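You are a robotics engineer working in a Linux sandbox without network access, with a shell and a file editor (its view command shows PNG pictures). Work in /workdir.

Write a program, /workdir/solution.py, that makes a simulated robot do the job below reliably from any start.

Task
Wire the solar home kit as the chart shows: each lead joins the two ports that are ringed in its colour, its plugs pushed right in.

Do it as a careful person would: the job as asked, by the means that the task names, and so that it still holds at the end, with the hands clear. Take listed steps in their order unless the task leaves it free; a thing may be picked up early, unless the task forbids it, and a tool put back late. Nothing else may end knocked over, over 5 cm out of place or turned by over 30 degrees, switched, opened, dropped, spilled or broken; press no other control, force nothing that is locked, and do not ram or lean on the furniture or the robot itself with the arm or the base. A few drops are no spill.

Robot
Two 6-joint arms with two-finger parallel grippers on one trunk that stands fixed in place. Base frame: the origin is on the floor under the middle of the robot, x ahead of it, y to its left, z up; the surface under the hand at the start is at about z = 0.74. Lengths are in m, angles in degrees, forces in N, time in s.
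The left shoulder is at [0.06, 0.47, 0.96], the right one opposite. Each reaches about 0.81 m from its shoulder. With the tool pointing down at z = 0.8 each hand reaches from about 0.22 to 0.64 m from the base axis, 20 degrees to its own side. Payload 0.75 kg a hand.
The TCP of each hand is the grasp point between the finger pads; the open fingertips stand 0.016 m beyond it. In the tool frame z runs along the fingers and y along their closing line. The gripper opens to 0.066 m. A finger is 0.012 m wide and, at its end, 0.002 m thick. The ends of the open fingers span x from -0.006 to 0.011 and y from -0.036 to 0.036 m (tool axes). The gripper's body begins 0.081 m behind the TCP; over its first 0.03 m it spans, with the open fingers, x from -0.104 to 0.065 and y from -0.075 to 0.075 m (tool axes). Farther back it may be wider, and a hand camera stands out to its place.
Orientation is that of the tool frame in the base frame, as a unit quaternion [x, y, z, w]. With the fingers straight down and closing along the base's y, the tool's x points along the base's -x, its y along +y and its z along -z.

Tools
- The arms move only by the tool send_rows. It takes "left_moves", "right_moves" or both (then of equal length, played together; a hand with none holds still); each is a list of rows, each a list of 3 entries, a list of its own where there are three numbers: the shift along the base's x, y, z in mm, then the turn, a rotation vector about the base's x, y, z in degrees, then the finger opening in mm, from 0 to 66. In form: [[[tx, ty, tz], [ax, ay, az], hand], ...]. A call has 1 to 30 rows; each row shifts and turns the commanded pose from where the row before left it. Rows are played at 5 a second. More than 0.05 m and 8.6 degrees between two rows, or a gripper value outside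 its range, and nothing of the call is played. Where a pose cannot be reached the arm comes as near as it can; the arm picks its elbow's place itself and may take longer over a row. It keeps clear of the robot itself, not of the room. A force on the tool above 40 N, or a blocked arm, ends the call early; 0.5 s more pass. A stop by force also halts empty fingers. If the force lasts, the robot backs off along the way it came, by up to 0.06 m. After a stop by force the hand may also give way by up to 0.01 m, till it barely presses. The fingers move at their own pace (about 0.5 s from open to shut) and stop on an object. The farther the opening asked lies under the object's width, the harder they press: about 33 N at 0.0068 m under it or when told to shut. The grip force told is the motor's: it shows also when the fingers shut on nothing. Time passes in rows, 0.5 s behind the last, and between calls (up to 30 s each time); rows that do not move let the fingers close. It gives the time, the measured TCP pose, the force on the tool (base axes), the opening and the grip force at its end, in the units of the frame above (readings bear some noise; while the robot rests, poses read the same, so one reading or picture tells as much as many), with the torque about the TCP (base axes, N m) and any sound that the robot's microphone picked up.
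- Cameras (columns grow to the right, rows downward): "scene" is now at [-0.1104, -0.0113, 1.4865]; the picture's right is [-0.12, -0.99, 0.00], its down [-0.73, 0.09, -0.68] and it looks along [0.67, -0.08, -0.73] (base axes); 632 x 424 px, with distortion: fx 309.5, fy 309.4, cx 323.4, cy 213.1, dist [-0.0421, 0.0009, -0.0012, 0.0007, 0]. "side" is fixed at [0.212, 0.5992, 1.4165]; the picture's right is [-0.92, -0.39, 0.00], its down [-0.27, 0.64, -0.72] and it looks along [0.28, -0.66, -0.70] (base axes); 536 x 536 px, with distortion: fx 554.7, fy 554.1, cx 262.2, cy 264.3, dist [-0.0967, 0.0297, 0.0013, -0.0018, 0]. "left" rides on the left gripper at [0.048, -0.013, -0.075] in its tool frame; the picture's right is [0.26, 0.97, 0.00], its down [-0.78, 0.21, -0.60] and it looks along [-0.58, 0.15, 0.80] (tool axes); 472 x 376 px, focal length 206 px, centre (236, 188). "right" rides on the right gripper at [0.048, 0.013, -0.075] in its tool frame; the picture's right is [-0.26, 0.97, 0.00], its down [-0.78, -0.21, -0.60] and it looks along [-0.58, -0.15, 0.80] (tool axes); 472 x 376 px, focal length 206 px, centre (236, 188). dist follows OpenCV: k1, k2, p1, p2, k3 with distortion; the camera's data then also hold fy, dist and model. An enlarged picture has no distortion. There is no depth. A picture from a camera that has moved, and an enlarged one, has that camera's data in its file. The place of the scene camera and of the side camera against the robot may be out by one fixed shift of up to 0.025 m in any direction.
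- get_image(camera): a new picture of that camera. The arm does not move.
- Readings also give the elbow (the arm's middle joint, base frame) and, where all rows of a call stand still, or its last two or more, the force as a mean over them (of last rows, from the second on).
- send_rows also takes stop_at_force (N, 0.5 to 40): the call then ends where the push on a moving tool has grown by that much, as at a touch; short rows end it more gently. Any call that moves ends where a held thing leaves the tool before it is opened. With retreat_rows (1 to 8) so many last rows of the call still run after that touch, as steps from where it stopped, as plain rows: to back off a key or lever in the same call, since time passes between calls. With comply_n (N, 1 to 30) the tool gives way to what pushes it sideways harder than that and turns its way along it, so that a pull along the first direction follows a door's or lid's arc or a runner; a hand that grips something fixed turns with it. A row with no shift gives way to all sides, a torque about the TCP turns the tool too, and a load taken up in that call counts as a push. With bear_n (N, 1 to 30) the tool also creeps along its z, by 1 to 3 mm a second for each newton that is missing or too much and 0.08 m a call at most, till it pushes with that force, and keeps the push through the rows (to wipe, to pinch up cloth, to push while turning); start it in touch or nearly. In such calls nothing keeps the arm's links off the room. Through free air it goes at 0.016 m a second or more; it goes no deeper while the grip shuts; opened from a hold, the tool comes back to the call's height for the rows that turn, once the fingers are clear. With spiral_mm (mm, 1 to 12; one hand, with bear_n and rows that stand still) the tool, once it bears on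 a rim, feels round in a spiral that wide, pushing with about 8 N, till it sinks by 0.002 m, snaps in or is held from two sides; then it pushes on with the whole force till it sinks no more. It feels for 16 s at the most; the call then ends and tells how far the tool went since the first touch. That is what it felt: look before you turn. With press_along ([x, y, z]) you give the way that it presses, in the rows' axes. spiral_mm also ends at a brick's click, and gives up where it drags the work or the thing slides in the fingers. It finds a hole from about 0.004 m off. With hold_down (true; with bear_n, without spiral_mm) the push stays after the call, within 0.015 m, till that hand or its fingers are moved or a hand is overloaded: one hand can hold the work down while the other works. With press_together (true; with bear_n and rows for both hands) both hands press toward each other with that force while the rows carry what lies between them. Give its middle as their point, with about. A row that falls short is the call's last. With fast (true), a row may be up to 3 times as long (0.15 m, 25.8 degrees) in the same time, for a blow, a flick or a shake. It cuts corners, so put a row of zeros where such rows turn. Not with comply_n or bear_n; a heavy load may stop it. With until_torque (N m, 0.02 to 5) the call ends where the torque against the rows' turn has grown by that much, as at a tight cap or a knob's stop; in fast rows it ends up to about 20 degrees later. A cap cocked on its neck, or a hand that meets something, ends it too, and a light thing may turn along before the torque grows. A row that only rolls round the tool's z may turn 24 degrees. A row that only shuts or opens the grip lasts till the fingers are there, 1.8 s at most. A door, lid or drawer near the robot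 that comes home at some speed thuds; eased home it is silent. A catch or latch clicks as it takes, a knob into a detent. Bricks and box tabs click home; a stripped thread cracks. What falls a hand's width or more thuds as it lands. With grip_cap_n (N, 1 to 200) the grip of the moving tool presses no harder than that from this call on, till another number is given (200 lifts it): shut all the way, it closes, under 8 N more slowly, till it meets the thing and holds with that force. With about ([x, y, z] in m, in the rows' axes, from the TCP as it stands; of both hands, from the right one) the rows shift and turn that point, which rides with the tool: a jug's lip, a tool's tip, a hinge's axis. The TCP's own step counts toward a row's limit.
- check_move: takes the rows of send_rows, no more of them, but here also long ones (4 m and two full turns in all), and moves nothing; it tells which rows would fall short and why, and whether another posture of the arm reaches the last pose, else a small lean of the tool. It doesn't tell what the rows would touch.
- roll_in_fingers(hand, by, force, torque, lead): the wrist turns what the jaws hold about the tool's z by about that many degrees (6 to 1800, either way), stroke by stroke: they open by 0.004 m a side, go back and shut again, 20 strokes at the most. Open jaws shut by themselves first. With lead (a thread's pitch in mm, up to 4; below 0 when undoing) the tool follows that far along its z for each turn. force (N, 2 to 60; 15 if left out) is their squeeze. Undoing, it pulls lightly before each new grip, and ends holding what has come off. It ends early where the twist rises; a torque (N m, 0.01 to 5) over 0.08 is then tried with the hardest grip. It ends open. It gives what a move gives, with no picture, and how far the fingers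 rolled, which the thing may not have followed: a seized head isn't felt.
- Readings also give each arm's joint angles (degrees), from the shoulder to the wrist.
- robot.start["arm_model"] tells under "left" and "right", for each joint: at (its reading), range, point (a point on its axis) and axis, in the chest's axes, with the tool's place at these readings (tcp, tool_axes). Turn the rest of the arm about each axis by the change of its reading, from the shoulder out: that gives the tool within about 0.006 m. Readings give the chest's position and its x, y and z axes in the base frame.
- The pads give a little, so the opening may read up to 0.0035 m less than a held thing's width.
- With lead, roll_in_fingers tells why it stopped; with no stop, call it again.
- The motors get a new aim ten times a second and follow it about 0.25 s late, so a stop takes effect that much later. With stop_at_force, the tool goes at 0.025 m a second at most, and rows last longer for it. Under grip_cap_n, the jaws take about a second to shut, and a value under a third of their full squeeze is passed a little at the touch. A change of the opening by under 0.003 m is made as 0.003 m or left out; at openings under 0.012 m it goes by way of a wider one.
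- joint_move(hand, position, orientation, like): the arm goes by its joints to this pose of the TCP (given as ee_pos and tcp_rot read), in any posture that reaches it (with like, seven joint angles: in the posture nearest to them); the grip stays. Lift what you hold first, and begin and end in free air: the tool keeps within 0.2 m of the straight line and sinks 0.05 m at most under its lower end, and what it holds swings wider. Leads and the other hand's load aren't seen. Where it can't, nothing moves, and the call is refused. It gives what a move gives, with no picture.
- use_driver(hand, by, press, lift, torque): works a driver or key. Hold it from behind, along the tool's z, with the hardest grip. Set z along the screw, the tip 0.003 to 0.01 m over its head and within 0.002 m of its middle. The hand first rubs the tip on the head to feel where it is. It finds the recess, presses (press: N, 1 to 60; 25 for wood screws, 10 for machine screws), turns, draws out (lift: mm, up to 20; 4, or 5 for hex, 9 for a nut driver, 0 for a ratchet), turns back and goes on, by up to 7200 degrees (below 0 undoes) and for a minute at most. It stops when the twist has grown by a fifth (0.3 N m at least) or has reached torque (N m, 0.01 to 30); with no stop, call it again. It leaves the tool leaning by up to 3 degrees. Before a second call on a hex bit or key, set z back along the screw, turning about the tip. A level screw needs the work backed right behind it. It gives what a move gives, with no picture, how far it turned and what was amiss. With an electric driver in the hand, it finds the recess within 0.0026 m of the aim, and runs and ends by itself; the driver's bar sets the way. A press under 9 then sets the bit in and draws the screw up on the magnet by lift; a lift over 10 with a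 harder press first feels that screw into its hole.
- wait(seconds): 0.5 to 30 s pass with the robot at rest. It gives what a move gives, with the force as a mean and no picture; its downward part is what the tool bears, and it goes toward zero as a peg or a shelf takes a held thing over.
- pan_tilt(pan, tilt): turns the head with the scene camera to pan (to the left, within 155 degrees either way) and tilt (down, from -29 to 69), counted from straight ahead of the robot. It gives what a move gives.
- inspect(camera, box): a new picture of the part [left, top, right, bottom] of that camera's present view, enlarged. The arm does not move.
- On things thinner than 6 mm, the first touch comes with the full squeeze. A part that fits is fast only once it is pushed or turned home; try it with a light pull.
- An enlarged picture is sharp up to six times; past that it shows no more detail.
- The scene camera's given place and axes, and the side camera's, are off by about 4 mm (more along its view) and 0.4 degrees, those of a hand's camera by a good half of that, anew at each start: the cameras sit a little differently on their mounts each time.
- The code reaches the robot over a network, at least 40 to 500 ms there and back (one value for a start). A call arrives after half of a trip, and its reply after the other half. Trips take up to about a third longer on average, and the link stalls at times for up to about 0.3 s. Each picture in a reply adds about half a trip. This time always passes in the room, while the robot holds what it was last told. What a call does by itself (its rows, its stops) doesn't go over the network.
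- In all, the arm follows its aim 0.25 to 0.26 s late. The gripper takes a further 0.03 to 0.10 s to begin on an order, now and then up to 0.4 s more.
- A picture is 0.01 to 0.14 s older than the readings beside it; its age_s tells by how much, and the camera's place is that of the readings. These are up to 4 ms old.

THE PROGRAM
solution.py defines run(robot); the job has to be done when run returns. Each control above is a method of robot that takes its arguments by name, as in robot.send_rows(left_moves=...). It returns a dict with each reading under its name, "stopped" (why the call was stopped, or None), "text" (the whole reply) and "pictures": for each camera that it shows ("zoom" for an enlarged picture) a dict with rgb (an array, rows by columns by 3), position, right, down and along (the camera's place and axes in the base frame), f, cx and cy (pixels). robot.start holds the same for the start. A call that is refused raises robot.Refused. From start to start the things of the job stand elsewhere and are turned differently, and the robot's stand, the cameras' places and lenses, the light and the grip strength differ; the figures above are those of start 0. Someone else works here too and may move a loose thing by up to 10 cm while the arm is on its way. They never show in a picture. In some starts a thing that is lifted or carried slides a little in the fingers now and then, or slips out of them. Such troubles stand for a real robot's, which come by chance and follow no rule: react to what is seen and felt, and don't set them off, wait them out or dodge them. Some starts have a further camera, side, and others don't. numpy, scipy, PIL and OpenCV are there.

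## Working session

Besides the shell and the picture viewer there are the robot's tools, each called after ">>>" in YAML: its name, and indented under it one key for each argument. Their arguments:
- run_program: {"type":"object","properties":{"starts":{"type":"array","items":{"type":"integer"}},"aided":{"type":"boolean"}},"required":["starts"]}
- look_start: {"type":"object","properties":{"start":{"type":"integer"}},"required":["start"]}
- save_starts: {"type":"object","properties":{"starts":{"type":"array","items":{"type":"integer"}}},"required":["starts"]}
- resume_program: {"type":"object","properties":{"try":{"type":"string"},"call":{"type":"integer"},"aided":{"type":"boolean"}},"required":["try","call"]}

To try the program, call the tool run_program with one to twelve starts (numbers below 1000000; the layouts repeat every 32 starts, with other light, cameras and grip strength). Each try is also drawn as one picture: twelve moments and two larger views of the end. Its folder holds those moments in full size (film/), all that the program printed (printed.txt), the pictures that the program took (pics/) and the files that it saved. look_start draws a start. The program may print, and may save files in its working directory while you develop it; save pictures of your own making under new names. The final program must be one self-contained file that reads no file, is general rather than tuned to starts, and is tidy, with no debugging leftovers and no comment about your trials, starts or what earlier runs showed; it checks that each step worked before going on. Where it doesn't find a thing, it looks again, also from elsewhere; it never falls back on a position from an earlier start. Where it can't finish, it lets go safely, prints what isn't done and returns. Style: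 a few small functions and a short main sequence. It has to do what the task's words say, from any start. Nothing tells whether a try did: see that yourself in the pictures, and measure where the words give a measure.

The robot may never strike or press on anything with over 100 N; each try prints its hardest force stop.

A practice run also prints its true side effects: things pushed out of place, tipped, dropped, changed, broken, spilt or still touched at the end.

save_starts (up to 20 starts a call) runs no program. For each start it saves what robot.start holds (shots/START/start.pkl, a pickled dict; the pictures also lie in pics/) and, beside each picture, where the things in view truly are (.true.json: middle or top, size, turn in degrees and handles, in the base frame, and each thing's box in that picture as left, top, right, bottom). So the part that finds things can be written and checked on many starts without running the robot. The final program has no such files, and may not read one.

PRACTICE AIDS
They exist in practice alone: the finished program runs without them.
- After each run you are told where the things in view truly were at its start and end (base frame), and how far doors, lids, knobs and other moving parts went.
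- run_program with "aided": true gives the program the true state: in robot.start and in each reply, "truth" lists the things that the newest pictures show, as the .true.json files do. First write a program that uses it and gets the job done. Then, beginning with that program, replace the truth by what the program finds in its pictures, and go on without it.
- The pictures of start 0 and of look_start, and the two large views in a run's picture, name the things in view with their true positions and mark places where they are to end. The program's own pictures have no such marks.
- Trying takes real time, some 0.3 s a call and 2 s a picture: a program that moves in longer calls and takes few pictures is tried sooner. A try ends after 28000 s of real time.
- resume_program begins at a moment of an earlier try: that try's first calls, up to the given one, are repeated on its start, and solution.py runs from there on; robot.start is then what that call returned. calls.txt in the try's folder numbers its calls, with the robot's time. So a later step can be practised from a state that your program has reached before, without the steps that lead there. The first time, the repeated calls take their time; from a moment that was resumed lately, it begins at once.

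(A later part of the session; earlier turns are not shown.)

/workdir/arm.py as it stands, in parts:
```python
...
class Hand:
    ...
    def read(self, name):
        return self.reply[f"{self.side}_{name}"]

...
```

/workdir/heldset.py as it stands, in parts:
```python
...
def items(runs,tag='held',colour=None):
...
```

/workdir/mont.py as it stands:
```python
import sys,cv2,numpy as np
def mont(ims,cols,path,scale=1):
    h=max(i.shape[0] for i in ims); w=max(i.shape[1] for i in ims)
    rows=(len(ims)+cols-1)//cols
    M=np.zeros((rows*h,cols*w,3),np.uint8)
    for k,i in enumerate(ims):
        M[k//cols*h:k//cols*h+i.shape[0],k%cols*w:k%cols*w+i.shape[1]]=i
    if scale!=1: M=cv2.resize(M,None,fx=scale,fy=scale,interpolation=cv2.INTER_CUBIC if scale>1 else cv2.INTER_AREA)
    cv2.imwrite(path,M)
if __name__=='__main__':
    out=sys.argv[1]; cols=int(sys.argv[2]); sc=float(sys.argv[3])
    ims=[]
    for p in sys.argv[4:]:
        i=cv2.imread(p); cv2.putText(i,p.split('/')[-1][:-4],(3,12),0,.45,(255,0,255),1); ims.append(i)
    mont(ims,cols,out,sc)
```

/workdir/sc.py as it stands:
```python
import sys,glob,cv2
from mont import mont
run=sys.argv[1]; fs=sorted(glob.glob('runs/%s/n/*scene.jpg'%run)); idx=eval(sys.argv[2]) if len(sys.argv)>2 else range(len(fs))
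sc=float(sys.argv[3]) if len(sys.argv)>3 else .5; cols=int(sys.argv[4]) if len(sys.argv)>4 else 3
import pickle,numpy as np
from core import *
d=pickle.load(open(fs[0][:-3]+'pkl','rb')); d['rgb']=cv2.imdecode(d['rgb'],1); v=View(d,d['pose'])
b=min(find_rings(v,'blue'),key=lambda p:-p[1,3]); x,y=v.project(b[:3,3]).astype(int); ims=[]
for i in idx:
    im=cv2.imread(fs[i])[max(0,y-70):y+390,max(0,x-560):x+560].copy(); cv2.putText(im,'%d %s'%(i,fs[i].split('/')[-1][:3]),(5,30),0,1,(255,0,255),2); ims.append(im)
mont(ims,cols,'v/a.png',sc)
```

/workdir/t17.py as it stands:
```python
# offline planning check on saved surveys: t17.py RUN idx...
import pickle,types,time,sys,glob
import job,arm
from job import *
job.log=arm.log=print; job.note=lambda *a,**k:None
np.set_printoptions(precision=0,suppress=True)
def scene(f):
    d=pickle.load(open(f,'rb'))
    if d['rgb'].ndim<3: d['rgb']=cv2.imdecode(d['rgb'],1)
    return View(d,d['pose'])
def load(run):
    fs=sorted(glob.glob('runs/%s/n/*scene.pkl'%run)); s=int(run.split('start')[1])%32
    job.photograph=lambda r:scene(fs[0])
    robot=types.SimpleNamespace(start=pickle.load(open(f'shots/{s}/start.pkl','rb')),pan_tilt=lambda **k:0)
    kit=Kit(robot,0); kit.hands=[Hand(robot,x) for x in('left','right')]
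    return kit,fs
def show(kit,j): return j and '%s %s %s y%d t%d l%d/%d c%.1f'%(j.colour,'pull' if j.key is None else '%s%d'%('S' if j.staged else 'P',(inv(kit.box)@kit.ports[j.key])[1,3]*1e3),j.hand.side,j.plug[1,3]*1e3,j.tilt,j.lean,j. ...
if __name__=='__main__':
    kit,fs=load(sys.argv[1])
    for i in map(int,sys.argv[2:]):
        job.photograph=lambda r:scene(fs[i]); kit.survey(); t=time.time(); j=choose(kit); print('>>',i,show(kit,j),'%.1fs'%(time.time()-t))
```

View /workdir/v/a.png

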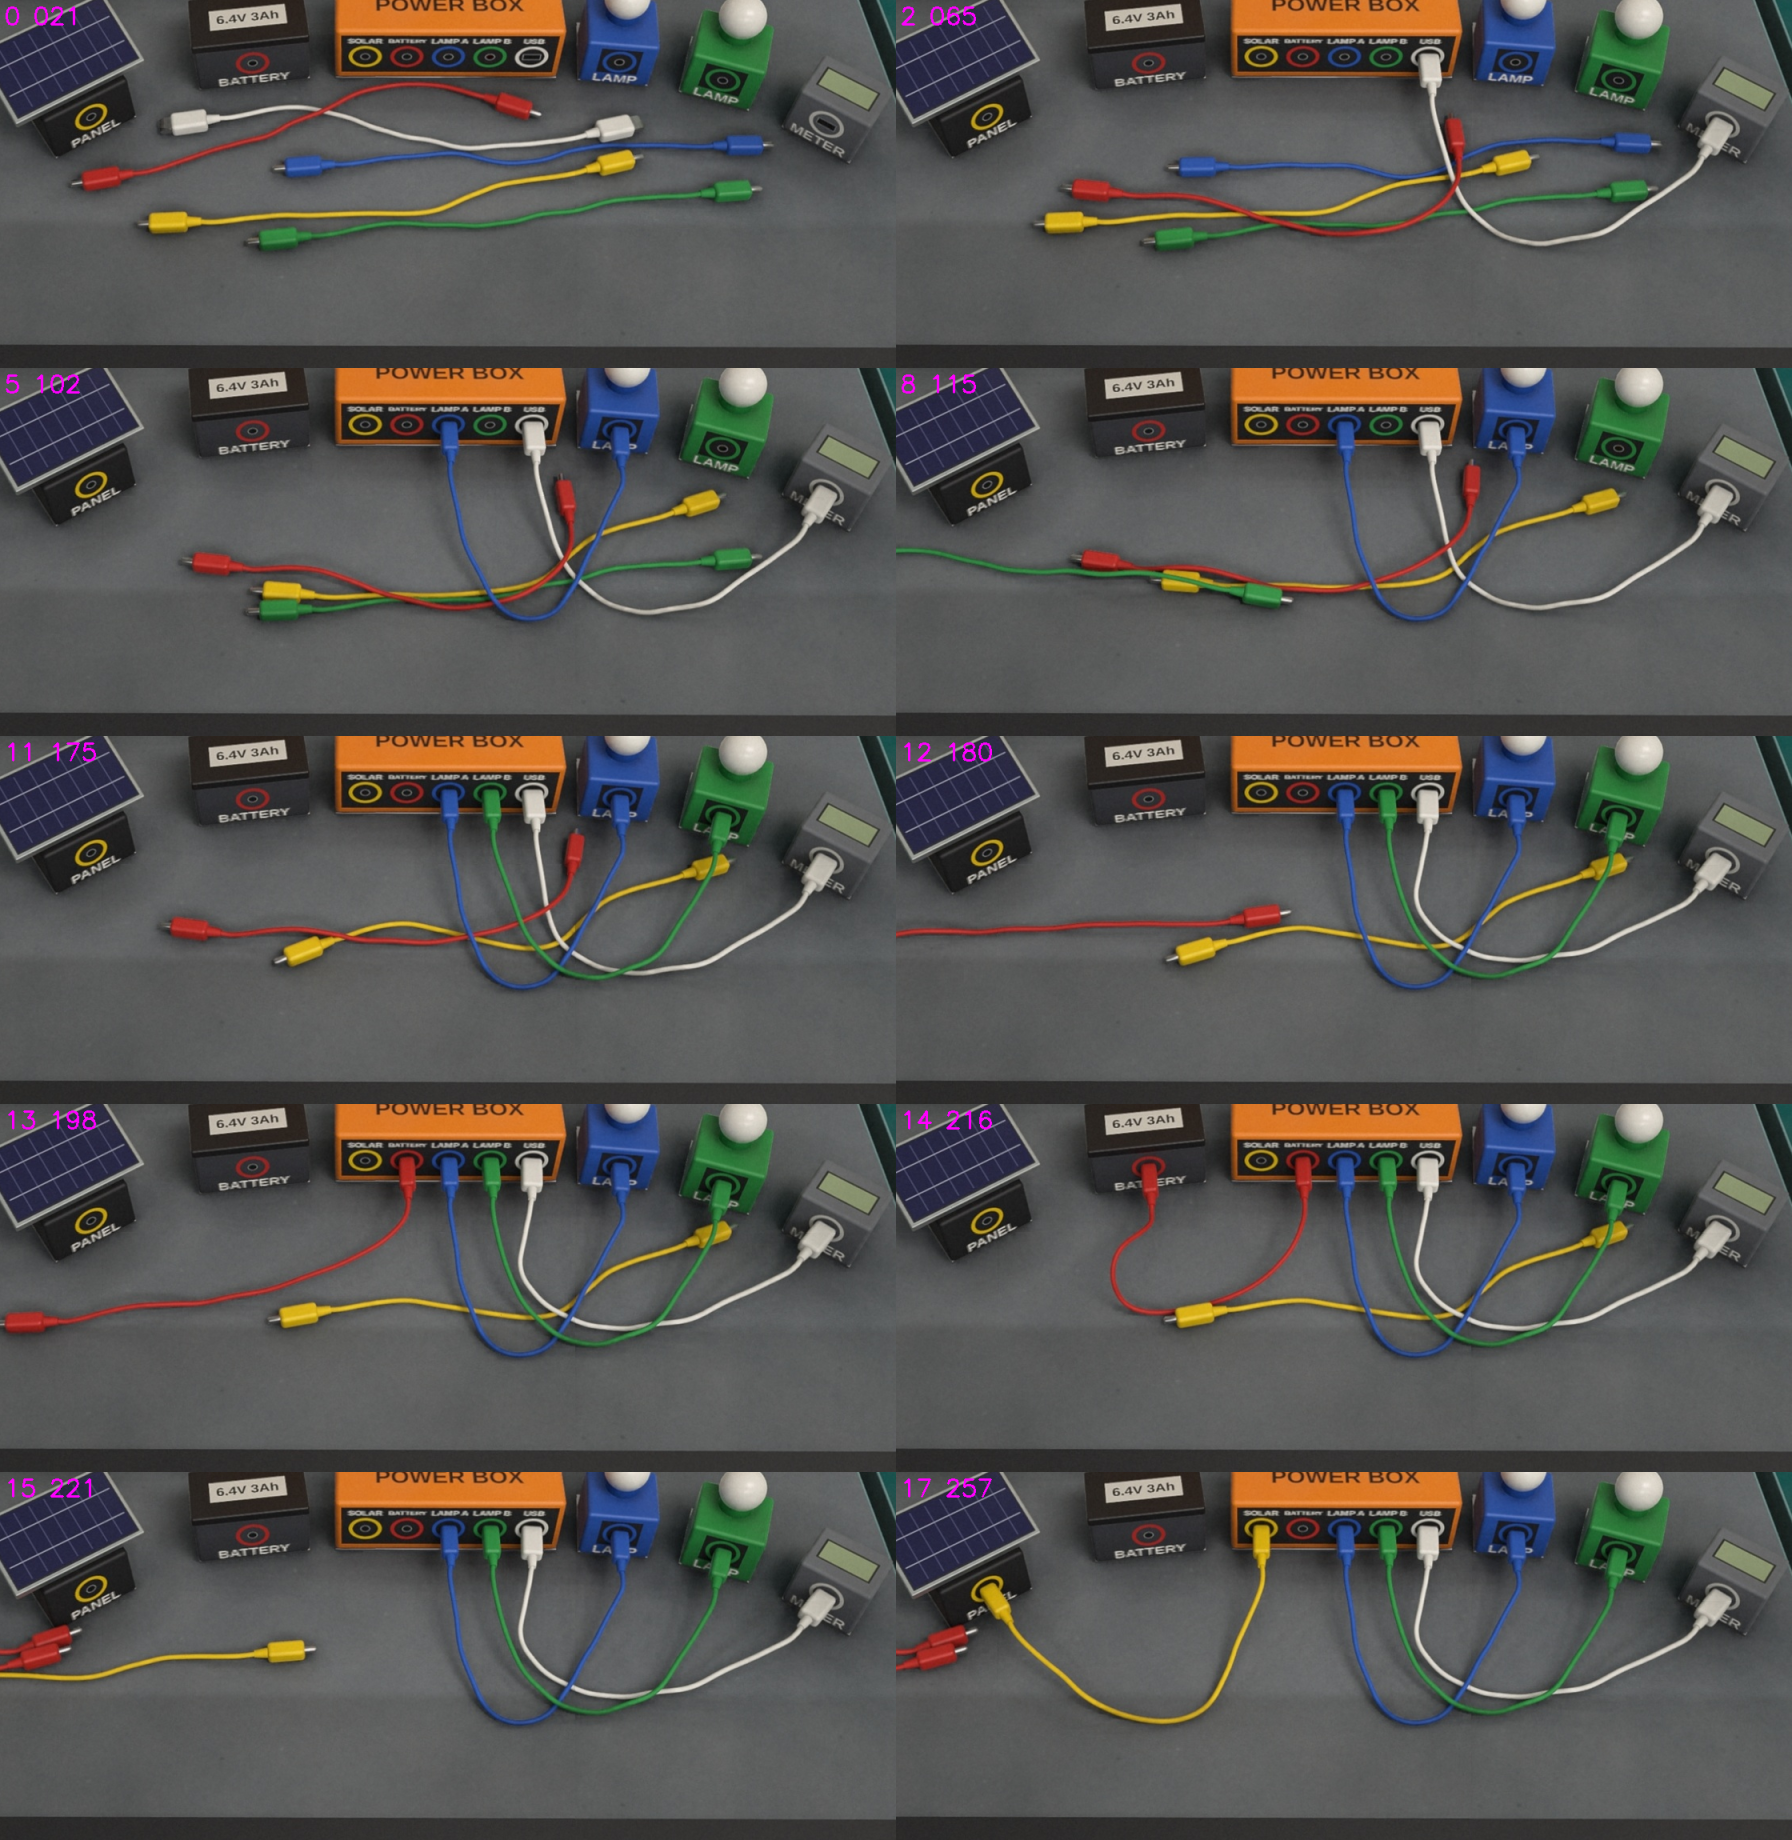

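```bash
cd /workdir && sed -n 805,827p runs/036_start120/dev.txt | cut -c1-200; python3 mont.py v/a.png 2 1 runs/036_start120/n/21[7-9]*.jpg runs/036_start120/n/220*.jpg; cat t34.py; python3 t34.py 036_start120 17 red | head -20
```

```text
  spot [-135.  465.] 97
JOB yellow left 10 0 pull c6.6
    lag l [-0.1 -1.1 -0.6  0.   0.2  0.2]
    lag l [ 0.  -1.1 -0.9  0.1  0.4 -0.2]
217_plug rev=0.75 seen=0.88 at=[ 4.   0.8 -0.2  0.3  2.3  0.4] z=745.80
    lag l [-0.1 -1.1 -0.9  0.1  0.2 -0.2]
218_plug rev=0.71 seen=0.88 at=[ 0.6  0.5 -2.6 -1.3 -5.  -0.8] z=743.18
    lag l [-0.3 -1.3 -0.4  0.1 -0.1 -0.4]
219_plug rev=0.72 seen=0.87 at=[-0.4  0.2  0.9 -0.6  0.8  0.4] z=744.07
    lag l [-0.2 -1.4 -0.4  0.2  0.  -0.2]
  down [-0.4 -1.   0.7  0.  -0.   0.1] [0.4, -1.3, 2.5]
  shut 0.0125 32.9
    lag l [-0.  -1.2 -0.6 -0.1 -0.  -0. ]
    lag l [-0.1 -1.6 -0.2 -0.1 -0.1  0.1]
220_held score=0.82 seen=0.83 at=[ 1.8  0.6 -0.6  0.1  4.1 -0.5]
    lag l [-0.2 -0.2 -0.1 -0.1 -0.1  0. ]
    lag l [ 0.  -0.5 -0.7 -0.2  0.2  0.4]
    lag l [ 0.1 -0.1 -0.4  0.1  0.2 -0.2]
    lag l [ 0.2 -0.1 -0.4 -0.1 -0.1  0.3]
    lag l [ 0.4 -0.3 -0.   0.1 -0.1  0.4]
    lag l [ 0.2  0.4 -0.3  0.  -0.1  0.2]
    lag r [ 0.4  0.2 -0.4 -0.1 -0.1  0.4]
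pinned
from t17 import *
job.log=arm.log=lambda *a:None
kit,fs=load(sys.argv[1]); v=scene(fs[int(sys.argv[2])]); job.photograph=lambda r:v; kit.survey(); print(kit.box[:3,3]*1e3)
for j in sorted(jobs_for(kit,sys.argv[3]),key=lambda j:j.cost)[:14]: print(show(kit,j),j.plug[:3,3]*1e3,round(heading(j.plug)),with_spot(kit,j) is not None)
[445. -78. 771.]
```

View /workdir/v/a.png

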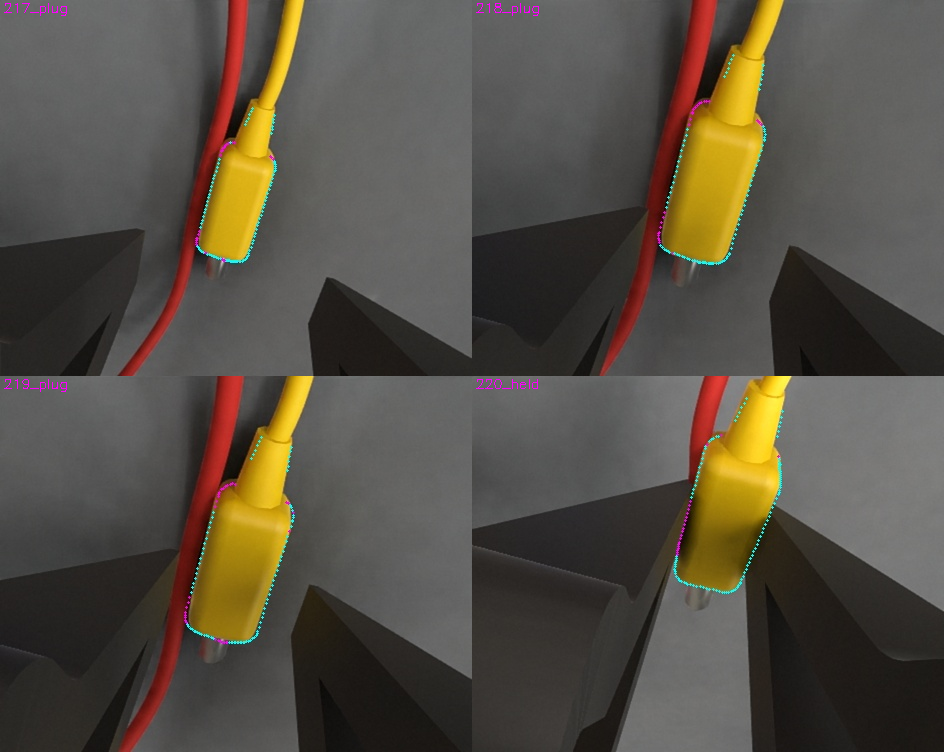

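```bash
cd /workdir && n=$(grep -n "77 N" runs/036_start113/dev.txt | head -1 | cut -d: -f1); sed -n "$((n-32)),$((n+22))p" runs/036_start113/dev.txt | cut -c1-220; grep -n "77 N" runs/036_start113/calls.txt | cut -c1-300; head -3 runs/036_start113/calls.txt | cut -c1-300
```

```text
  push 6 [ 3.5 -0.3 -0.3  0.  -0.  -0.3] [-11.9, 8.3, 1.3] False
    slant 0.0
  push 9 [ 4.5 -0.5  0.   0.   0.  -0.4] [-12.6, 5.9, 0.2] False
    slant 0.0
  push 12 [ 5.4  0.1 -0.5  0.   0.  -0.3] [-16.2, 5.9, -0.3] False
    slant 0.0
  push 15 [ 5.9 -0.2  0.1 -0.  -0.  -0.2] [-19.2, 5.3, 0.0] False
    slant -0.12
  push 18 [10.4 -0.4  0.3 -0.4 -0.3  0.3] [-14.7, -1.7, 0.6] True
    relaxed [-8.8, 11.1, 4.4] [-0.1 -0.3 -0.9 -0.  -0.4 -0.2] None
    lag l [ 0.1 -1.6 -0.  -0.2 -0.  -0. ]
    lag l [ 0.1 -1.6 -0.2 -0.1  0.   0.2]
    lag l [-0.  -1.1 -0.9 -0.  -0.  -0.1]
    lag l [-0.4  0.6 -0.3 -0.  -0.2 -0.4]
    lag r [ 0.2 -0.7 -0.4  0.1 -0.3  0.2]
pinned green yellow
in b1:0.8 b-1:0.8 w1:0.3 w-1:0.4
loose y:416,280,86,c0.0 y:394,-58,-75,c9.3 r:307,271,97,c0.0 r:340,-63,-88,c0.3 g:394,-266,-86,c0.0 g:375,74,91,c4.9
127_scene
  spot [-195.  375.] 96
JOB green left 10 0 pull c6.3
    lag l [-0.1 -0.7 -1.4 -0.   0.5 -0.2]
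    lag l [ 0.1 -0.8 -1.3 -0.1  0.5  0.2]
128_plug rev=0.79 seen=0.98 at=[ 4.2  0.4 -2.2  1.9 -0.4  1.1] z=743.83
    lag l [-0.  -0.6 -1.4 -0.1  0.7  0.1]
129_plug rev=0.82 seen=0.99 at=[-0.5 -0.8  0.8  2.5  2.5  0.2] z=744.61
    lag l [-0.1 -1.  -1.2  0.1  0.3  0.1]
130_plug rev=0.78 seen=0.97 at=[ 1.2  0.7 -2.   3.8 -1.4 -0.2] z=742.62
    lag l [-0.1 -1.2 -0.4  0.2 -0.1 -0. ]
  down [ 1.6 -1.2 -1.4  0.1 -0.  -0.1] [0.9, -0.6, 2.0]
    nudge want [-1.3  1.8 -1.1] cmd [-1.   0.3  1.6] miss [ 1.3 -1.8  1.1] dq [0.  0.  0.3 0.  0.  0. ] [0. 0. 0. 0. 0. 0.]
  down [ 1.6 -1.2 -1.4  0.1 -0.  -0.1] [1.5, -0.2, 1.7]
STOP stopped in row 2 (left hand): the force on the tool passed its limit at 77 N (the readings are from after the stop); the commanded pose is now the measured one
  shut 0.0119 33.1
    lag l [ 0.4 -0.  -0.4  0.2  0.5 -0.3]
    lag l [ 0.4 -0.8  0.5  0.   0.2 -0.6]
131_held score=0.79 seen=0.92 at=[10.1  0.3  0.6  0.   2.1  1.1]
    lag l [ 0.5  1.4  0.9 -1.1 -1.1  1.1]
    lag l [ 0.8  1.2 -0.  -1.8 -0.8  1.9]
    lag l [ 0.9  1.8  0.3 -1.4 -0.6  1.2]
    lag l [ 0.9  1.7  0.5 -1.4 -0.8  1.3]
    lag l [ 0.8  0.8  1.3 -0.7 -0.6  0.8]
    lag l [-1.3 -2.   2.8 -0.4 -2.5 -2.2]
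    lag r [ 0.1  0.5 -0.2  0.1 -0.3  0.1]
pinned yellow
in b1:0.8 b-1:0.8 w1:0.2 w-1:0.4
loose y:432,273,73,c0.0 y:413,-38,-68,c4.5 r:307,271,96,c3.8 r:340,-63,-88,c0.0 g:312,403,96,c0.0 g:355,64,-77,c5.5
132_scene
  spot [-195.  -45.] -89
JOB green left 20 0 spot -212 0 c12.9
NB lag [ 0.9 -0.9  3.   0.4 -5.1 -0.8] [-3.6, 4.0, 0.4]
    relaxed [4.6, -4.6, -1.9] [-0.1 -1.9  0.2  0.1 -0.4 -0.2] None
TROUBLE carry something holds the left hand back
    relaxed [4.4, -4.3, -1.3] [-0.1 -1.7  0.3  0.  -0.7 -0.3] None
    lag l [ 0.1 -0.9 -0.2 -0.2 -0.   0.1]
1 3.8 s send_rows
2 8.1 s send_rows
3 9.6 s pan_tilt
```

```bash
cd /workdir && for s in 99 109 116 117 123 110 115 119 107 111; do python3 summ.py runs/036_start$s | grep "==\|TROUBLE\|STOP\|NB\|', '" | cut -c1-420; done
```

```text
== runs/036_start99
white right 20 0 port -65 0 c4.2 | plug [0.99, 0.99, 1.0] dn 2 op 0.0148 | piv -0.2 held 0.76 port 0.47 gaps 9 -0.7,0.3 | push ['12:-0.1', '18:9.6!']
yellow left 30 0 port 65 -24 c5.4 | plug [1.0, 1.0, 1.0] dn 1 op 0.0118 | piv -0.6 held 0.87 port 0.35 gaps 10 -0.,-0.6 | push ['12:0.3', '21:8.1!']
== runs/036_start109
== runs/036_start116
== runs/036_start117
yellow left 30 0 port 66 -24 c5.6 | plug [1.0, 1.0, 1.0] dn 1 op 0.0118 | piv 0.6 held 0.82 port 0.38 gaps 14 -0.3,-0.1 | push ['12:1.3', '15:2.1', '12:8.4!']
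== runs/036_start123
white right 20 8 port -282 0 c2.1 | plug [1.0, 1.0, 1.0] dn 2 op 0.0152 | piv 0 held 0 port 0 gaps 0  | push [] STOP stopped in row 4 (right hand): the held thing left the tool; the commanded pose is no TROUBLE carry stopped in row 4 (right hand): the held thing left the tool; the commanded p
blue right 10 24 port -134 0 c6.3 | plug [1.0, 1.0, 1.0] dn 2 op 0.014 | piv -2.9 held 0.68 port 0.29 gaps 16 -0.1,0.3 | push ['30:16.3', '30:7.7', '27:7.3'] STOP stopped in row 2 (right hand): the force on the tool passed its limit at 40 N (the re TROUBLE carry the blue plug does not go in
== runs/036_start110
white right 30 0 port -283 0 c8.6 | plug [1.0, 1.0, 0.99] dn 2 op 0.015 | piv -0.2 held 0.82 port 0.44 gaps 14 -0.6,0.4 | push ['12:0.6', '15:9.4!']
green right 20 0 port -213 0 c16.4 | plug [0.97, 1.0, 0.97] dn 1 op  | piv 0 held 0 port 0 gaps 0  | push [] TROUBLE carry something keeps the fingers off the green plug
== runs/036_start115
== runs/036_start119
green right 20 0 port -213 0 c9.8 | plug [1.0, 1.0, 1.0] dn 2 op 0.012 | piv 0 held 0 port 0 gaps 0  | push [] STOP stopped in row 5 (right hand): the force on the tool passed its limit at 40 N (the re TROUBLE carry stopped in row 5 (right hand): the force on the tool passed its limit at 40  NB nearest [ 0.   0.  -0.  -0.3  0.1 -0. ]
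== runs/036_start107
green left 40 0 port -212 -8 c4.9 | plug [0.99, 0.98, 0.98] dn 3 op 0.0158 | piv 0 held 0 port 0 gaps 0  | push [] STOP stopped in row 1 (left hand): the force on the tool passed its limit at 40 N (the rea TROUBLE carry something keeps the fingers off the green plug
== runs/036_start111
white right 10 16 port -282 0 c6.9 | plug [1.0, 0.99, 0.99] dn 1 op 0.0149 | piv -4.3 held 0.74 port 0.57 gaps 5 0.1,0.6 | push ['21:10.6!'] STOP stopped in row 2 (right hand): the arm was blocked; the commanded pose is now the mea
white left 20 -8 port -66 0 c8.7 | plug [0.99, 0.99, 1.0] dn 2 op 0.015 | piv -3.4 held 0.39 port 0.51 gaps 7 1.2,1.7 | push ['27:17.7'] STOP stopped in row 2 (left hand): the force on the tool passed its limit at 40 N (the rea NB nearest [ 0.1 -0.1 -0.   2.1  1.8 -0. ] TROUBLE carry the white plug is not seen in the fingers
red left 20 0 port 32 0 c1.2 | plug [1.0, 1.0, 1.0] dn 1 op 0.0118 | piv 1.3 held 0.68 port 0.36 gaps 13 -0.4,-0.7 | push ['15:1.9', '18:8.9!']
```

```bash
cd /workdir && python3 mont.py v/a.png 4 0.9 runs/036_start113/n/12[89]_*.jpg runs/036_start113/n/13[01]_*.jpg; cp v/a.png v/b.png; python3 sc.py 036_start113 "[8,9]" 0.8 2; grep -h "STOP" runs/0[23]*/dev.txt | cut -c1-100 | sed 's/row [0-9]*//; s/left\|right//' | sort | uniq -c; grep -A1 "STOP.*force on" runs/0[23]*/dev.txt | grep -v STOP | grep -v '^--' | cut -c1-120
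```

```text
     13 STOP stopped in  ( hand): the arm was blocked (hand on something outside); the commanded p
     45 STOP stopped in  ( hand): the arm was blocked; the commanded pose is now the measured one
      1 STOP stopped in  ( hand): the force on the tool passed its limit at 40 N (the readings ar
     17 STOP stopped in  ( hand): the force on the tool passed its limit at 40 N (the readings are
      2 STOP stopped in  ( hand): the force on the tool passed its limit at 40 N (the readings are 
      1 STOP stopped in  ( hand): the force on the tool passed its limit at 41 N (the readings are
      1 STOP stopped in  ( hand): the force on the tool passed its limit at 44 N (the readings are
      2 STOP stopped in  ( hand): the force on the tool passed its limit at 45 N (the readings are
      1 STOP stopped in  ( hand): the force on the tool passed its limit at 45 N (the readings are 
      1 STOP stopped in  ( hand): the force on the tool passed its limit at 46 N (the readings ar
      2 STOP stopped in  ( hand): the force on the tool passed its limit at 46 N (the readings are
      2 STOP stopped in  ( hand): the force on the tool passed its limit at 46 N (the readings are 
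      1 STOP stopped in  ( hand): the force on the tool passed its limit at 47 N (the readings ar
      4 STOP stopped in  ( hand): the force on the tool passed its limit at 47 N (the readings are
      3 STOP stopped in  ( hand): the force on the tool passed its limit at 47 N (the readings are 
      3 STOP stopped in  ( hand): the force on the tool passed its limit at 48 N (the readings are
      1 STOP stopped in  ( hand): the force on the tool passed its limit at 48 N (the readings are 
      4 STOP stopped in  ( hand): the force on the tool passed its limit at 49 N (the readings are
      3 STOP stopped in  ( hand): the force on the tool passed its limit at 50 N (the readings are
      2 STOP stopped in  ( hand): the force on the tool passed its limit at 50 N (the readings are 
      2 STOP stopped in  ( hand): the force on the tool passed its limit at 51 N (the readings are
      2 STOP stopped in  ( hand): the force on the tool passed its limit at 51 N (the readings are 
      4 STOP stopped in  ( hand): the force on the tool passed its limit at 52 N (the readings are
      3 STOP stopped in  ( hand): the force on the tool passed its limit at 54 N (the readings are
      1 STOP stopped in  ( hand): the force on the tool passed its limit at 54 N (the readings are 
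      1 STOP stopped in  ( hand): the force on the tool passed its limit at 56 N (the readings are
      2 STOP stopped in  ( hand): the force on the tool passed its limit at 57 N (the readings are
      1 STOP stopped in  ( hand): the force on the tool passed its limit at 57 N (the readings are 
      1 STOP stopped in  ( hand): the force on the tool passed its limit at 58 N (the readings are
      2 STOP stopped in  ( hand): the force on the tool passed its limit at 58 N (the readings are 
      1 STOP stopped in  ( hand): the force on the tool passed its limit at 59 N (the readings are
      1 STOP stopped in  ( hand): the force on the tool passed its limit at 59 N (the readings are 
      3 STOP stopped in  ( hand): the force on the tool passed its limit at 60 N (the readings are
      1 STOP stopped in  ( hand): the force on the tool passed its limit at 62 N (the readings are
      1 STOP stopped in  ( hand): the force on the tool passed its limit at 65 N (the readings are
      1 STOP stopped in  ( hand): the force on the tool passed its limit at 73 N (the readings are
      1 STOP stopped in  ( hand): the force on the tool passed its limit at 77 N (the readings are 
      1 STOP stopped in  ( hand): the force on the tool passed its limit at 83 N (the readings are
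      2 STOP stopped in  ( hand): the held thing left the tool; the commanded pose is now the meas
runs/024_start71/dev.txt-  push 15 [11.3 -0.7 12.7  0.5 -1.3 -0.2] [-4.1, -3.2, -0.4] False
runs/024_start72/dev.txt-TROUBLE carry stopped in row 2 (right hand): the force on the tool passed its limit at 51 N (th
runs/024_start72/dev.txt-TROUBLE carry stopped in row 2 (right hand): the force on the tool passed its limit at 45 N (th
runs/024_start72/dev.txt-  shut 0.0122 0.6
runs/025_start74/dev.txt-TROUBLE carry stopped in row 24 (right hand): the force on the tool passed its limit at 46 N (t
runs/025_start74/dev.txt-TROUBLE let_go stopped in row 3 (right hand): the force on the tool passed its limit at 46 N (t
runs/025_start74/dev.txt-TROUBLE leave stopped in row 3 (right hand): the force on the tool passed its limit at 58 N (th
runs/025_start74/dev.txt-TROUBLE park stopped in row 3 (right hand): the force on the tool passed its limit at 60 N (the
runs/025_start74/dev.txt-TROUBLE carry stopped in row 4 (left hand): the force on the tool passed its limit at 47 N (the
runs/025_start74/dev.txt-in w-1:0.4
runs/025_start74/dev.txt-TROUBLE carry stopped in row 3 (right hand): the force on the tool passed its limit at 51 N (th
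runs/025_start74/dev.txt-TROUBLE let_go stopped in row 3 (right hand): the force on the tool passed its limit at 52 N (t
runs/025_start74/dev.txt-TROUBLE leave stopped in row 3 (right hand): the force on the tool passed its limit at 62 N (th
runs/025_start74/dev.txt-TROUBLE park stopped in row 3 (right hand): the force on the tool passed its limit at 60 N (the
runs/025_start74/dev.txt-TROUBLE carry stopped in row 3 (right hand): the force on the tool passed its limit at 47 N (th
runs/025_start74/dev.txt-TROUBLE let_go stopped in row 3 (right hand): the force on the tool passed its limit at 44 N (t
runs/025_start74/dev.txt-TROUBLE leave stopped in row 3 (right hand): the force on the tool passed its limit at 57 N (th
runs/025_start74/dev.txt-TROUBLE park stopped in row 3 (right hand): the force on the tool passed its limit at 47 N (the
runs/025_start74/dev.txt-TROUBLE carry stopped in row 3 (right hand): the force on the tool passed its limit at 73 N (th
runs/025_start74/dev.txt-TROUBLE let_go stopped in row 3 (right hand): the force on the tool passed its limit at 52 N (t
runs/025_start74/dev.txt-TROUBLE leave stopped in row 3 (right hand): the force on the tool passed its limit at 48 N (th
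runs/025_start74/dev.txt-TROUBLE park stopped in row 3 (right hand): the force on the tool passed its limit at 47 N (the
runs/025_start74/dev.txt-TROUBLE carry stopped in row 3 (right hand): the force on the tool passed its limit at 50 N (th
runs/025_start74/dev.txt-TROUBLE let_go stopped in row 2 (right hand): the force on the tool passed its limit at 40 N (t
runs/025_start74/dev.txt-TROUBLE leave stopped in row 3 (right hand): the force on the tool passed its limit at 40 N (th
runs/025_start74/dev.txt-TROUBLE park stopped in row 4 (right hand): the force on the tool passed its limit at 49 N (the
runs/025_start74/dev.txt-TROUBLE carry stopped in row 3 (right hand): the force on the tool passed its limit at 49 N (th
runs/025_start74/dev.txt-NB nearest [ 0.  -0.  -0.   0.6  0.3  0.6]
runs/025_start74/dev.txt-TROUBLE let_go stopped in row 3 (right hand): the force on the tool passed its limit at 48 N (t
runs/025_start74/dev.txt-TROUBLE leave stopped in row 3 (right hand): the force on the tool passed its limit at 56 N (th
runs/025_start74/dev.txt-TROUBLE park stopped in row 3 (right hand): the force on the tool passed its limit at 60 N (the
runs/025_start74/dev.txt-TROUBLE carry stopped in row 3 (right hand): the force on the tool passed its limit at 65 N (th
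runs/025_start74/dev.txt-NB nearest [ 0.1  0.   0.  -2.4  5.6  2.1]
runs/025_start74/dev.txt-TROUBLE let_go stopped in row 2 (right hand): the force on the tool passed its limit at 49 N (t
runs/025_start74/dev.txt-TROUBLE carry stopped in row 27 (right hand): the force on the tool passed its limit at 40 N (t
runs/025_start74/dev.txt-TROUBLE let_go stopped in row 4 (right hand): the force on the tool passed its limit at 50 N (t
runs/025_start74/dev.txt-TROUBLE carry stopped in row 4 (right hand): the force on the tool passed its limit at 40 N (th
runs/025_start74/dev.txt-TROUBLE let_go stopped in row 4 (right hand): the force on the tool passed its limit at 45 N (t
runs/025_start74/dev.txt-TROUBLE carry stopped in row 4 (right hand): the force on the tool passed its limit at 46 N (th
runs/025_start74/dev.txt-TROUBLE carry stopped in row 9 (right hand): the force on the tool passed its limit at 52 N (th
runs/025_start74/dev.txt-TROUBLE carry stopped in row 26 (right hand): the force on the tool passed its limit at 47 N (t
runs/025_start74/dev.txt-TROUBLE let_go stopped in row 4 (right hand): the force on the tool passed its limit at 54 N (t
runs/025_start74/dev.txt-TROUBLE leave stopped in row 3 (right hand): the force on the tool passed its limit at 40 N (th
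runs/025_start74/dev.txt-TROUBLE park stopped in row 5 (right hand): the force on the tool passed its limit at 49 N (the
runs/025_start74/dev.txt-TROUBLE park stopped in row 3 (left hand): the force on the tool passed its limit at 50 N (the 
runs/025_start75/dev.txt-TROUBLE carry stopped in row 3 (right hand): the force on the tool passed its limit at 40 N (th
runs/025_start83/dev.txt-TROUBLE carry stopped in row 2 (right hand): the force on the tool passed its limit at 40 N (th
runs/025_start83/dev.txt-TROUBLE put_down stopped in row 3 (right hand): the force on the tool passed its limit at 40 N 
runs/025_start84/dev.txt-TROUBLE carry stopped in row 20 (left hand): the force on the tool passed its limit at 40 N (th
runs/025_start84/dev.txt-TROUBLE let_go stopped in row 3 (left hand): the force on the tool passed its limit at 46 N (th
runs/025_start84/dev.txt-TROUBLE leave stopped in row 3 (left hand): the force on the tool passed its limit at 58 N (the
runs/025_start84/dev.txt-TROUBLE park stopped in row 3 (left hand): the force on the tool passed its limit at 51 N (the 
runs/025_start84/dev.txt-TROUBLE carry stopped in row 4 (right hand): the force on the tool passed its limit at 83 N (th
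runs/025_start84/dev.txt-  push 24 [11.4 -0.2  6.  -0.5  0.4 -0.6] [2.3, 2.7, 5.8] False
runs/025_start84/dev.txt-TROUBLE carry stopped in row 3 (left hand): the force on the tool passed its limit at 46 N (the
runs/025_start84/dev.txt-TROUBLE let_go stopped in row 3 (left hand): the force on the tool passed its limit at 59 N (th
runs/025_start84/dev.txt-TROUBLE leave stopped in row 3 (left hand): the force on the tool passed its limit at 54 N (the
runs/025_start84/dev.txt-TROUBLE park stopped in row 3 (left hand): the force on the tool passed its limit at 51 N (the 
runs/025_start84/dev.txt-TROUBLE carry stopped in row 3 (left hand): the force on the tool passed its limit at 47 N (the
runs/025_start84/dev.txt-NB nearest [-0.   0.  -0.  -0.4 -2.9 -0.2]
runs/025_start84/dev.txt-TROUBLE let_go stopped in row 2 (left hand): the force on the tool passed its limit at 50 N (th
runs/025_start84/dev.txt-TROUBLE park stopped in row 8 (left hand): the force on the tool passed its limit at 57 N (the 
runs/036_start107/dev.txt-  shut 0.0158 0.0
runs/036_start111/dev.txt-  push 27 [17.7 -0.7 13.8 -1.2 -0.9  0.8] [-6.9, 9.1, 0.1] False
runs/036_start113/dev.txt-TROUBLE put_down stopped in row 6 (right hand): the force on the tool passed its limit at 40 N
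runs/036_start113/dev.txt-  shut 0.0119 33.1
runs/036_start119/dev.txt-TROUBLE carry stopped in row 5 (right hand): the force on the tool passed its limit at 40 N (t
runs/036_start120/dev.txt-TROUBLE carry stopped in row 2 (right hand): the force on the tool passed its limit at 40 N (t
runs/036_start120/dev.txt-TROUBLE put_down stopped in row 3 (right hand): the force on the tool passed its limit at 41 N
runs/036_start123/dev.txt-  push 27 [ 7.3  0.3  0.3 -0.2  0.2 -0.1] [-4.4, -1.9, 1.2] False
```

View /workdir/v/b.png

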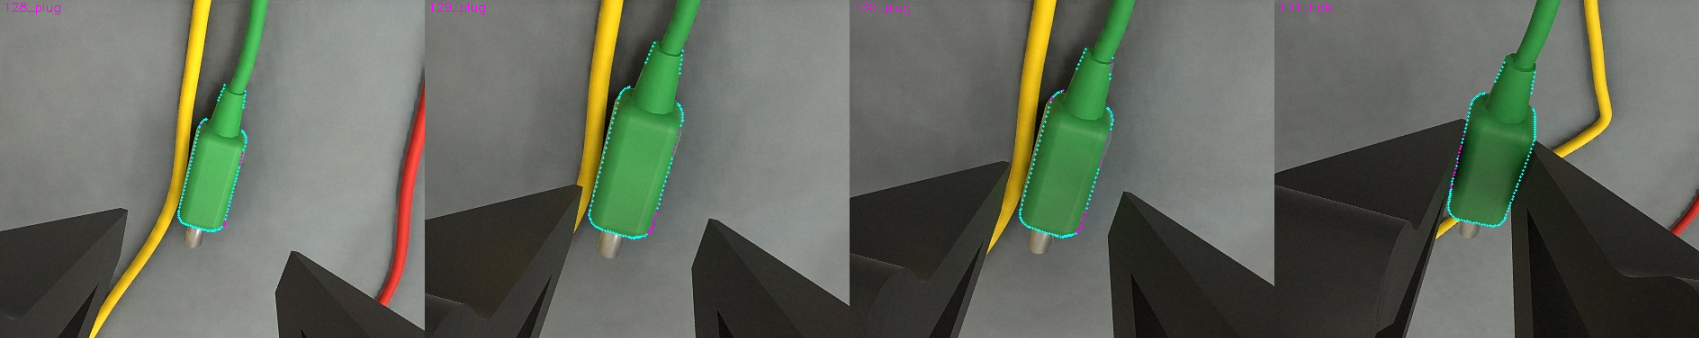

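View /workdir/v/a.png

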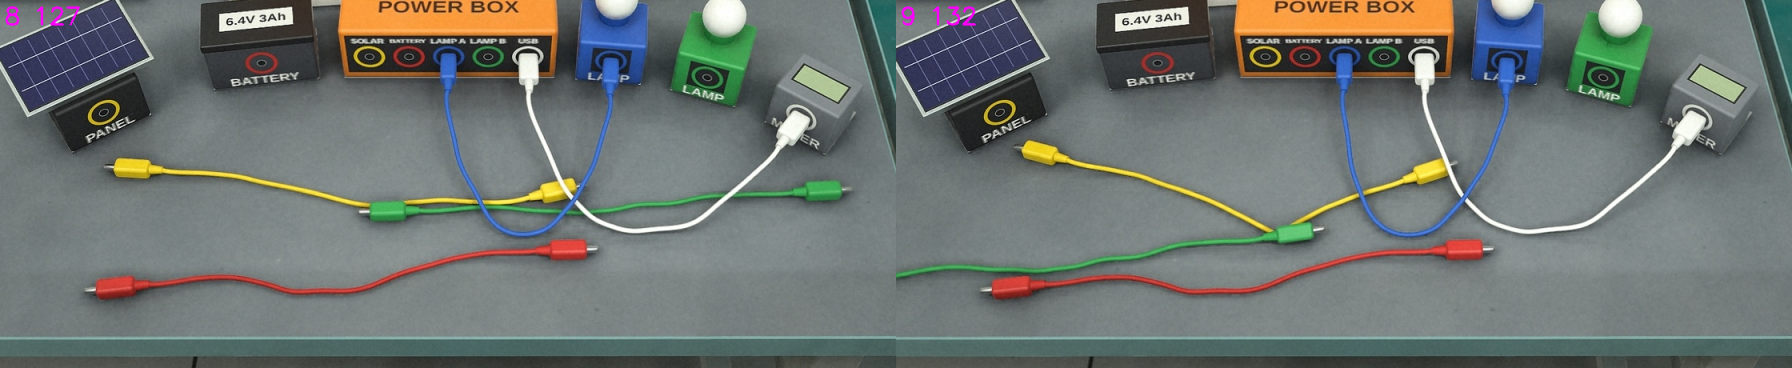

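```bash
cd /workdir && cat > t35.py <<'E'
import sys,glob,re,collections
rows=[]
for d in sorted(sum([glob.glob(g) for g in sys.argv[1:]],[])):
    try: L=open(d+'/dev.txt').read().split('\nJOB ')[1:]
    except: continue
    for j in L:
        w=j.split('\n')[0].split()
        sh=[float(x)*1e3 for x in re.findall(r'shut (\S+)',j)]
        tr=re.findall(r'TROUBLE \S+ (.{0,40})',j)
        np_=len(re.findall(r'push 0 ',j))
        rows.append((w[0]=='white',abs(int(w[3])),sh,tr,np_,d[5:],w))
for white in (0,1):
  for lean in (0,8,16,24):
    r=[x for x in rows if x[0]==white and x[1]==lean and x[2]]
    print('white' if white else 'round',lean,len(r),sorted(collections.Counter(round(x[2][-1],1) for x in r).items()))
    for x in r:
        W=16 if white else 13
        if x[2][-1]>W-.7 or len(x[2])>1: print('     ',x[5],' '.join(x[6]),[round(s,1) for s in x[2]],x[4],x[3])
E
python3 t35.py 'runs/03[56]*' 'runs/025*7[569]' 'runs/025*8[13]' 'runs/024*6?'
```

```text
round 0 226 [(0.0, 1), (10.8, 4), (10.9, 11), (11.0, 2), (11.7, 1), (11.8, 55), (11.9, 77), (12.0, 55), (12.1, 12), (12.2, 4), (12.3, 1), (12.5, 1), (12.6, 1), (15.8, 1)]
      025_start75 green right 20 0 port -212 0 c3.8 [12.6] 0 ['stopped in row 3 (right hand): the force']
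      036_start107 green left 40 0 port -212 -8 c4.9 [15.8] 0 ['something keeps the fingers off the gree']
      036_start120 yellow left 10 0 pull c6.6 [12.5] 0 []
round 8 29 [(10.9, 1), (11.1, 1), (11.9, 9), (12.0, 12), (12.1, 3), (12.2, 1), (12.3, 2)]
round 16 17 [(11.0, 1), (11.9, 5), (12.0, 4), (12.1, 2), (12.3, 1), (12.4, 1), (12.8, 1), (13.2, 1), (13.6, 1)]
      035_start84 blue left -15 -16 pull c6.0 [12.8] 0 []
      035_start84 blue right 10 16 port -135 0 c5.3 [13.6] 1 []
      035_start84 yellow left 20 -16 port 274 0 c4.2 [12.4] 1 []
      036_start116 blue right 10 16 port -135 0 c5.1 [13.2] 1 []
round 24 5 [(0.0, 1), (10.9, 1), (12.0, 1), (13.8, 1), (14.0, 1)]
      036_start117 blue left 10 -24 pull c4.5 [13.8] 0 []
      036_start123 blue right 10 24 port -134 0 c6.3 [14.0] 3 ['the blue plug does not go in']
white 0 41 [(0.0, 1), (14.7, 2), (14.8, 4), (14.9, 16), (15.0, 16), (15.2, 2)]
      025_start79 white right 30 0 port -66 0 c3.7 [18.6, 14.9] 1 []
white 8 14 [(14.9, 4), (15.0, 3), (15.2, 1), (15.3, 1), (15.4, 1), (15.5, 1), (15.6, 1), (15.7, 1), (16.0, 1)]
      035_start74 white right 10 8 port -283 0 c6.1 [16.0] 1 []
      035_start80 white right 20 8 port -283 0 c2.5 [15.7] 1 []
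      035_start84 white right 20 8 port -282 0 c5.8 [15.6] 1 []
      036_start116 white right 20 8 port -283 0 c5.4 [15.4] 1 []
      036_start123 white right 20 8 port -282 0 c2.8 [15.5] 1 []
white 16 9 [(14.9, 3), (16.0, 1), (16.1, 2), (16.3, 2), (16.4, 1)]
      025_start76 white right 10 16 port -282 0 c11.5 [16.1] 2 []
      025_start79 white right 10 16 port -283 0 c10.0 [16.4] 0 ['there is no room to turn the white plug ']
      025_start81 white right 20 16 port -282 0 c5.5 [16.0] 1 []
      035_start74 white right 20 16 port -283 0 c3.1 [16.3] 0 ['stopped in row 4 (right hand): the held ']
      036_start109 white right 0 16 spot -282 0 c15.9 [16.1] 0 []
      036_start113 white right 20 16 port -282 0 c3.1 [16.3] 1 ['something holds the right hand back', 'stopped in row 6 (right hand): the force']
white 24 2 [(12.8, 1), (15.0, 1)]
```

```bash
cd /workdir && cat > jb.py <<'E'
import sys,re
L=open('runs/%s/dev.txt'%sys.argv[1]).read().split('\nJOB ')[1:]
for k in sys.argv[2:]:
    print('JOB',k,'\n'.join(l[:170] for l in L[int(k)].split('\n') if not l.startswith(('    lag','    slant','    nudge','pinned','loose'))))
E
python3 jb.py 036_start120 8 | grep -v "_port\|_held"; python3 summ.py runs/036_start119 runs/036_start111 runs/036_start107 runs/036_start110| grep -n "==\|TROUBLE" | cut -c1-60
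```

```text
JOB 8 green right 10 0 port -212 0 c13.4
116_plug rev=0.74 seen=0.95 at=[ 4.8 -2.2 -2.8 -7.6  5.2  3.7] z=743.24
117_plug rev=0.81 seen=1.00 at=[ 1.1  0.1 -2.8 -1.7 -2.9  1.1] z=740.44
118_plug rev=0.81 seen=0.99 at=[ 0.3 -0.7 -0.1 -1.9 -2.4  0.1] z=740.30
  down [ 0.9 -0.1 -5.3 -0.2  0.1 -0.2] [1.2, 1.5, 9.3]
  down [ 0.9  0.4 -4.7 -0.2  0.3 -0.1] [-0.2, 1.6, 16.7]
  shut 0.012 32.5
  gap 24 [-25.6  -0.1  -0.7  -0.5   1.3  -0.2]
  gap 14 [-14.7   0.2   0.   -0.3   0.4   0.4]
  gap 8 [-8.5 -0.2  0.8 -0.1  0.1  0.2]
  gap 4.5 [-5.4 -0.6 -0.1 -0.2  0.5  0.3]
  gap 2.5 [-1.   1.8  1.2  0.1 -0.1  0.4]
  gap 2 [-0.1  1.1  1.2  0.1 -0.4  0.5]
  gap 2 [-2.4 -0.9  0.1 -0.2 -0.1  0.4]
  gap 2 [-2.7  0.8  0.2  0.1 -0.4  0.4]
  push 0 [ 1.3 -2.  -2.1 -0.2 -0.3  0.5] [-4.5, -2.0, 1.3] False
  push 3 [ 3.1 -0.9 -0.6  0.   0.2 -0.4] [-6.5, -2.6, -2.8] False
  push 6 [ 3.6 -0.4 -0.4  0.1  0.3 -0. ] [-9.1, -0.5, -2.6] False
  push 9 [ 5.  -0.5 -0.9  0.1  0.2 -0.4] [-12.8, -0.9, -3.6] False
  push 12 [ 5.4 -0.6 -0.9 -0.2  0.2 -0. ] [-13.1, 2.0, -7.4] False
  push 15 [ 6.6 -0.9 -1.5 -0.2  0.2  0.5] [-12.7, 5.3, -6.3] False
  push 18 [ 7.4 -0.3 -1.  -0.   0.   0.1] [-16.1, 6.0, -10.0] False
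  push 21 [ 7.4 -0.2 -0.8 -0.  -0.1 -0.2] [-19.0, 8.5, -10.9] False
  push 24 [ 7.8  0.3 -0.5 -0.2 -0.2  0.4] [-21.1, 7.8, -12.2] False
  push 27 [ 7.9 -0.3 -1.2 -0.2 -0.   0.5] [-21.7, 9.8, -10.9] False
  push 30 [10.1  0.2 -0.6  0.  -0.3  0.4] [-22.6, 11.7, -14.0] False
    relaxed [-4.9, -2.0, 4.5] [-0.1 -0.9 -0.5  0.  -0.5 -0.4] None
  gap 13 [ 8.1 -0.3 -0.1  1.4  2.   0.3]
STOP stopped in row 2 (right hand): the force on the tool passed its limit at 40 N (the readings are from after the stop); the commanded pose is now the measured one
TROUBLE carry stopped in row 2 (right hand): the force on the tool passed its limit at 40 N (the readings are from after the stop); the commanded pose is now the measured
    relaxed [22.7, 2.2, -13.8] [ 2.4 -1.9  1.   1.   1.1  0.6] None
STOP stopped in row 3 (right hand): the force on the tool passed its limit at 41 N (the readings are from after the stop); the commanded pose is now the measured one
TROUBLE put_down stopped in row 3 (right hand): the force on the tool passed its limit at 41 N (the readings are from after the stop); the commanded pose is now the measu
in b1:0.6 b-1:0.6 g-1:-2.6 w1:0.4 w-1:0.4
139_scene
1:== runs/036_start119
10:green right 20 0 port -213 0 c9.8 | plug [1.0, 1.0, 1.0] 
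18:== runs/036_start111
22:white left 20 -8 port -66 0 c8.7 | plug [0.99, 0.99, 1.0]
36:== runs/036_start107
46:green left 40 0 port -212 -8 c4.9 | plug [0.99, 0.98, 0.9
54:== runs/036_start110
63:green right 20 0 port -213 0 c16.4 | plug [0.97, 1.0, 0.9
```

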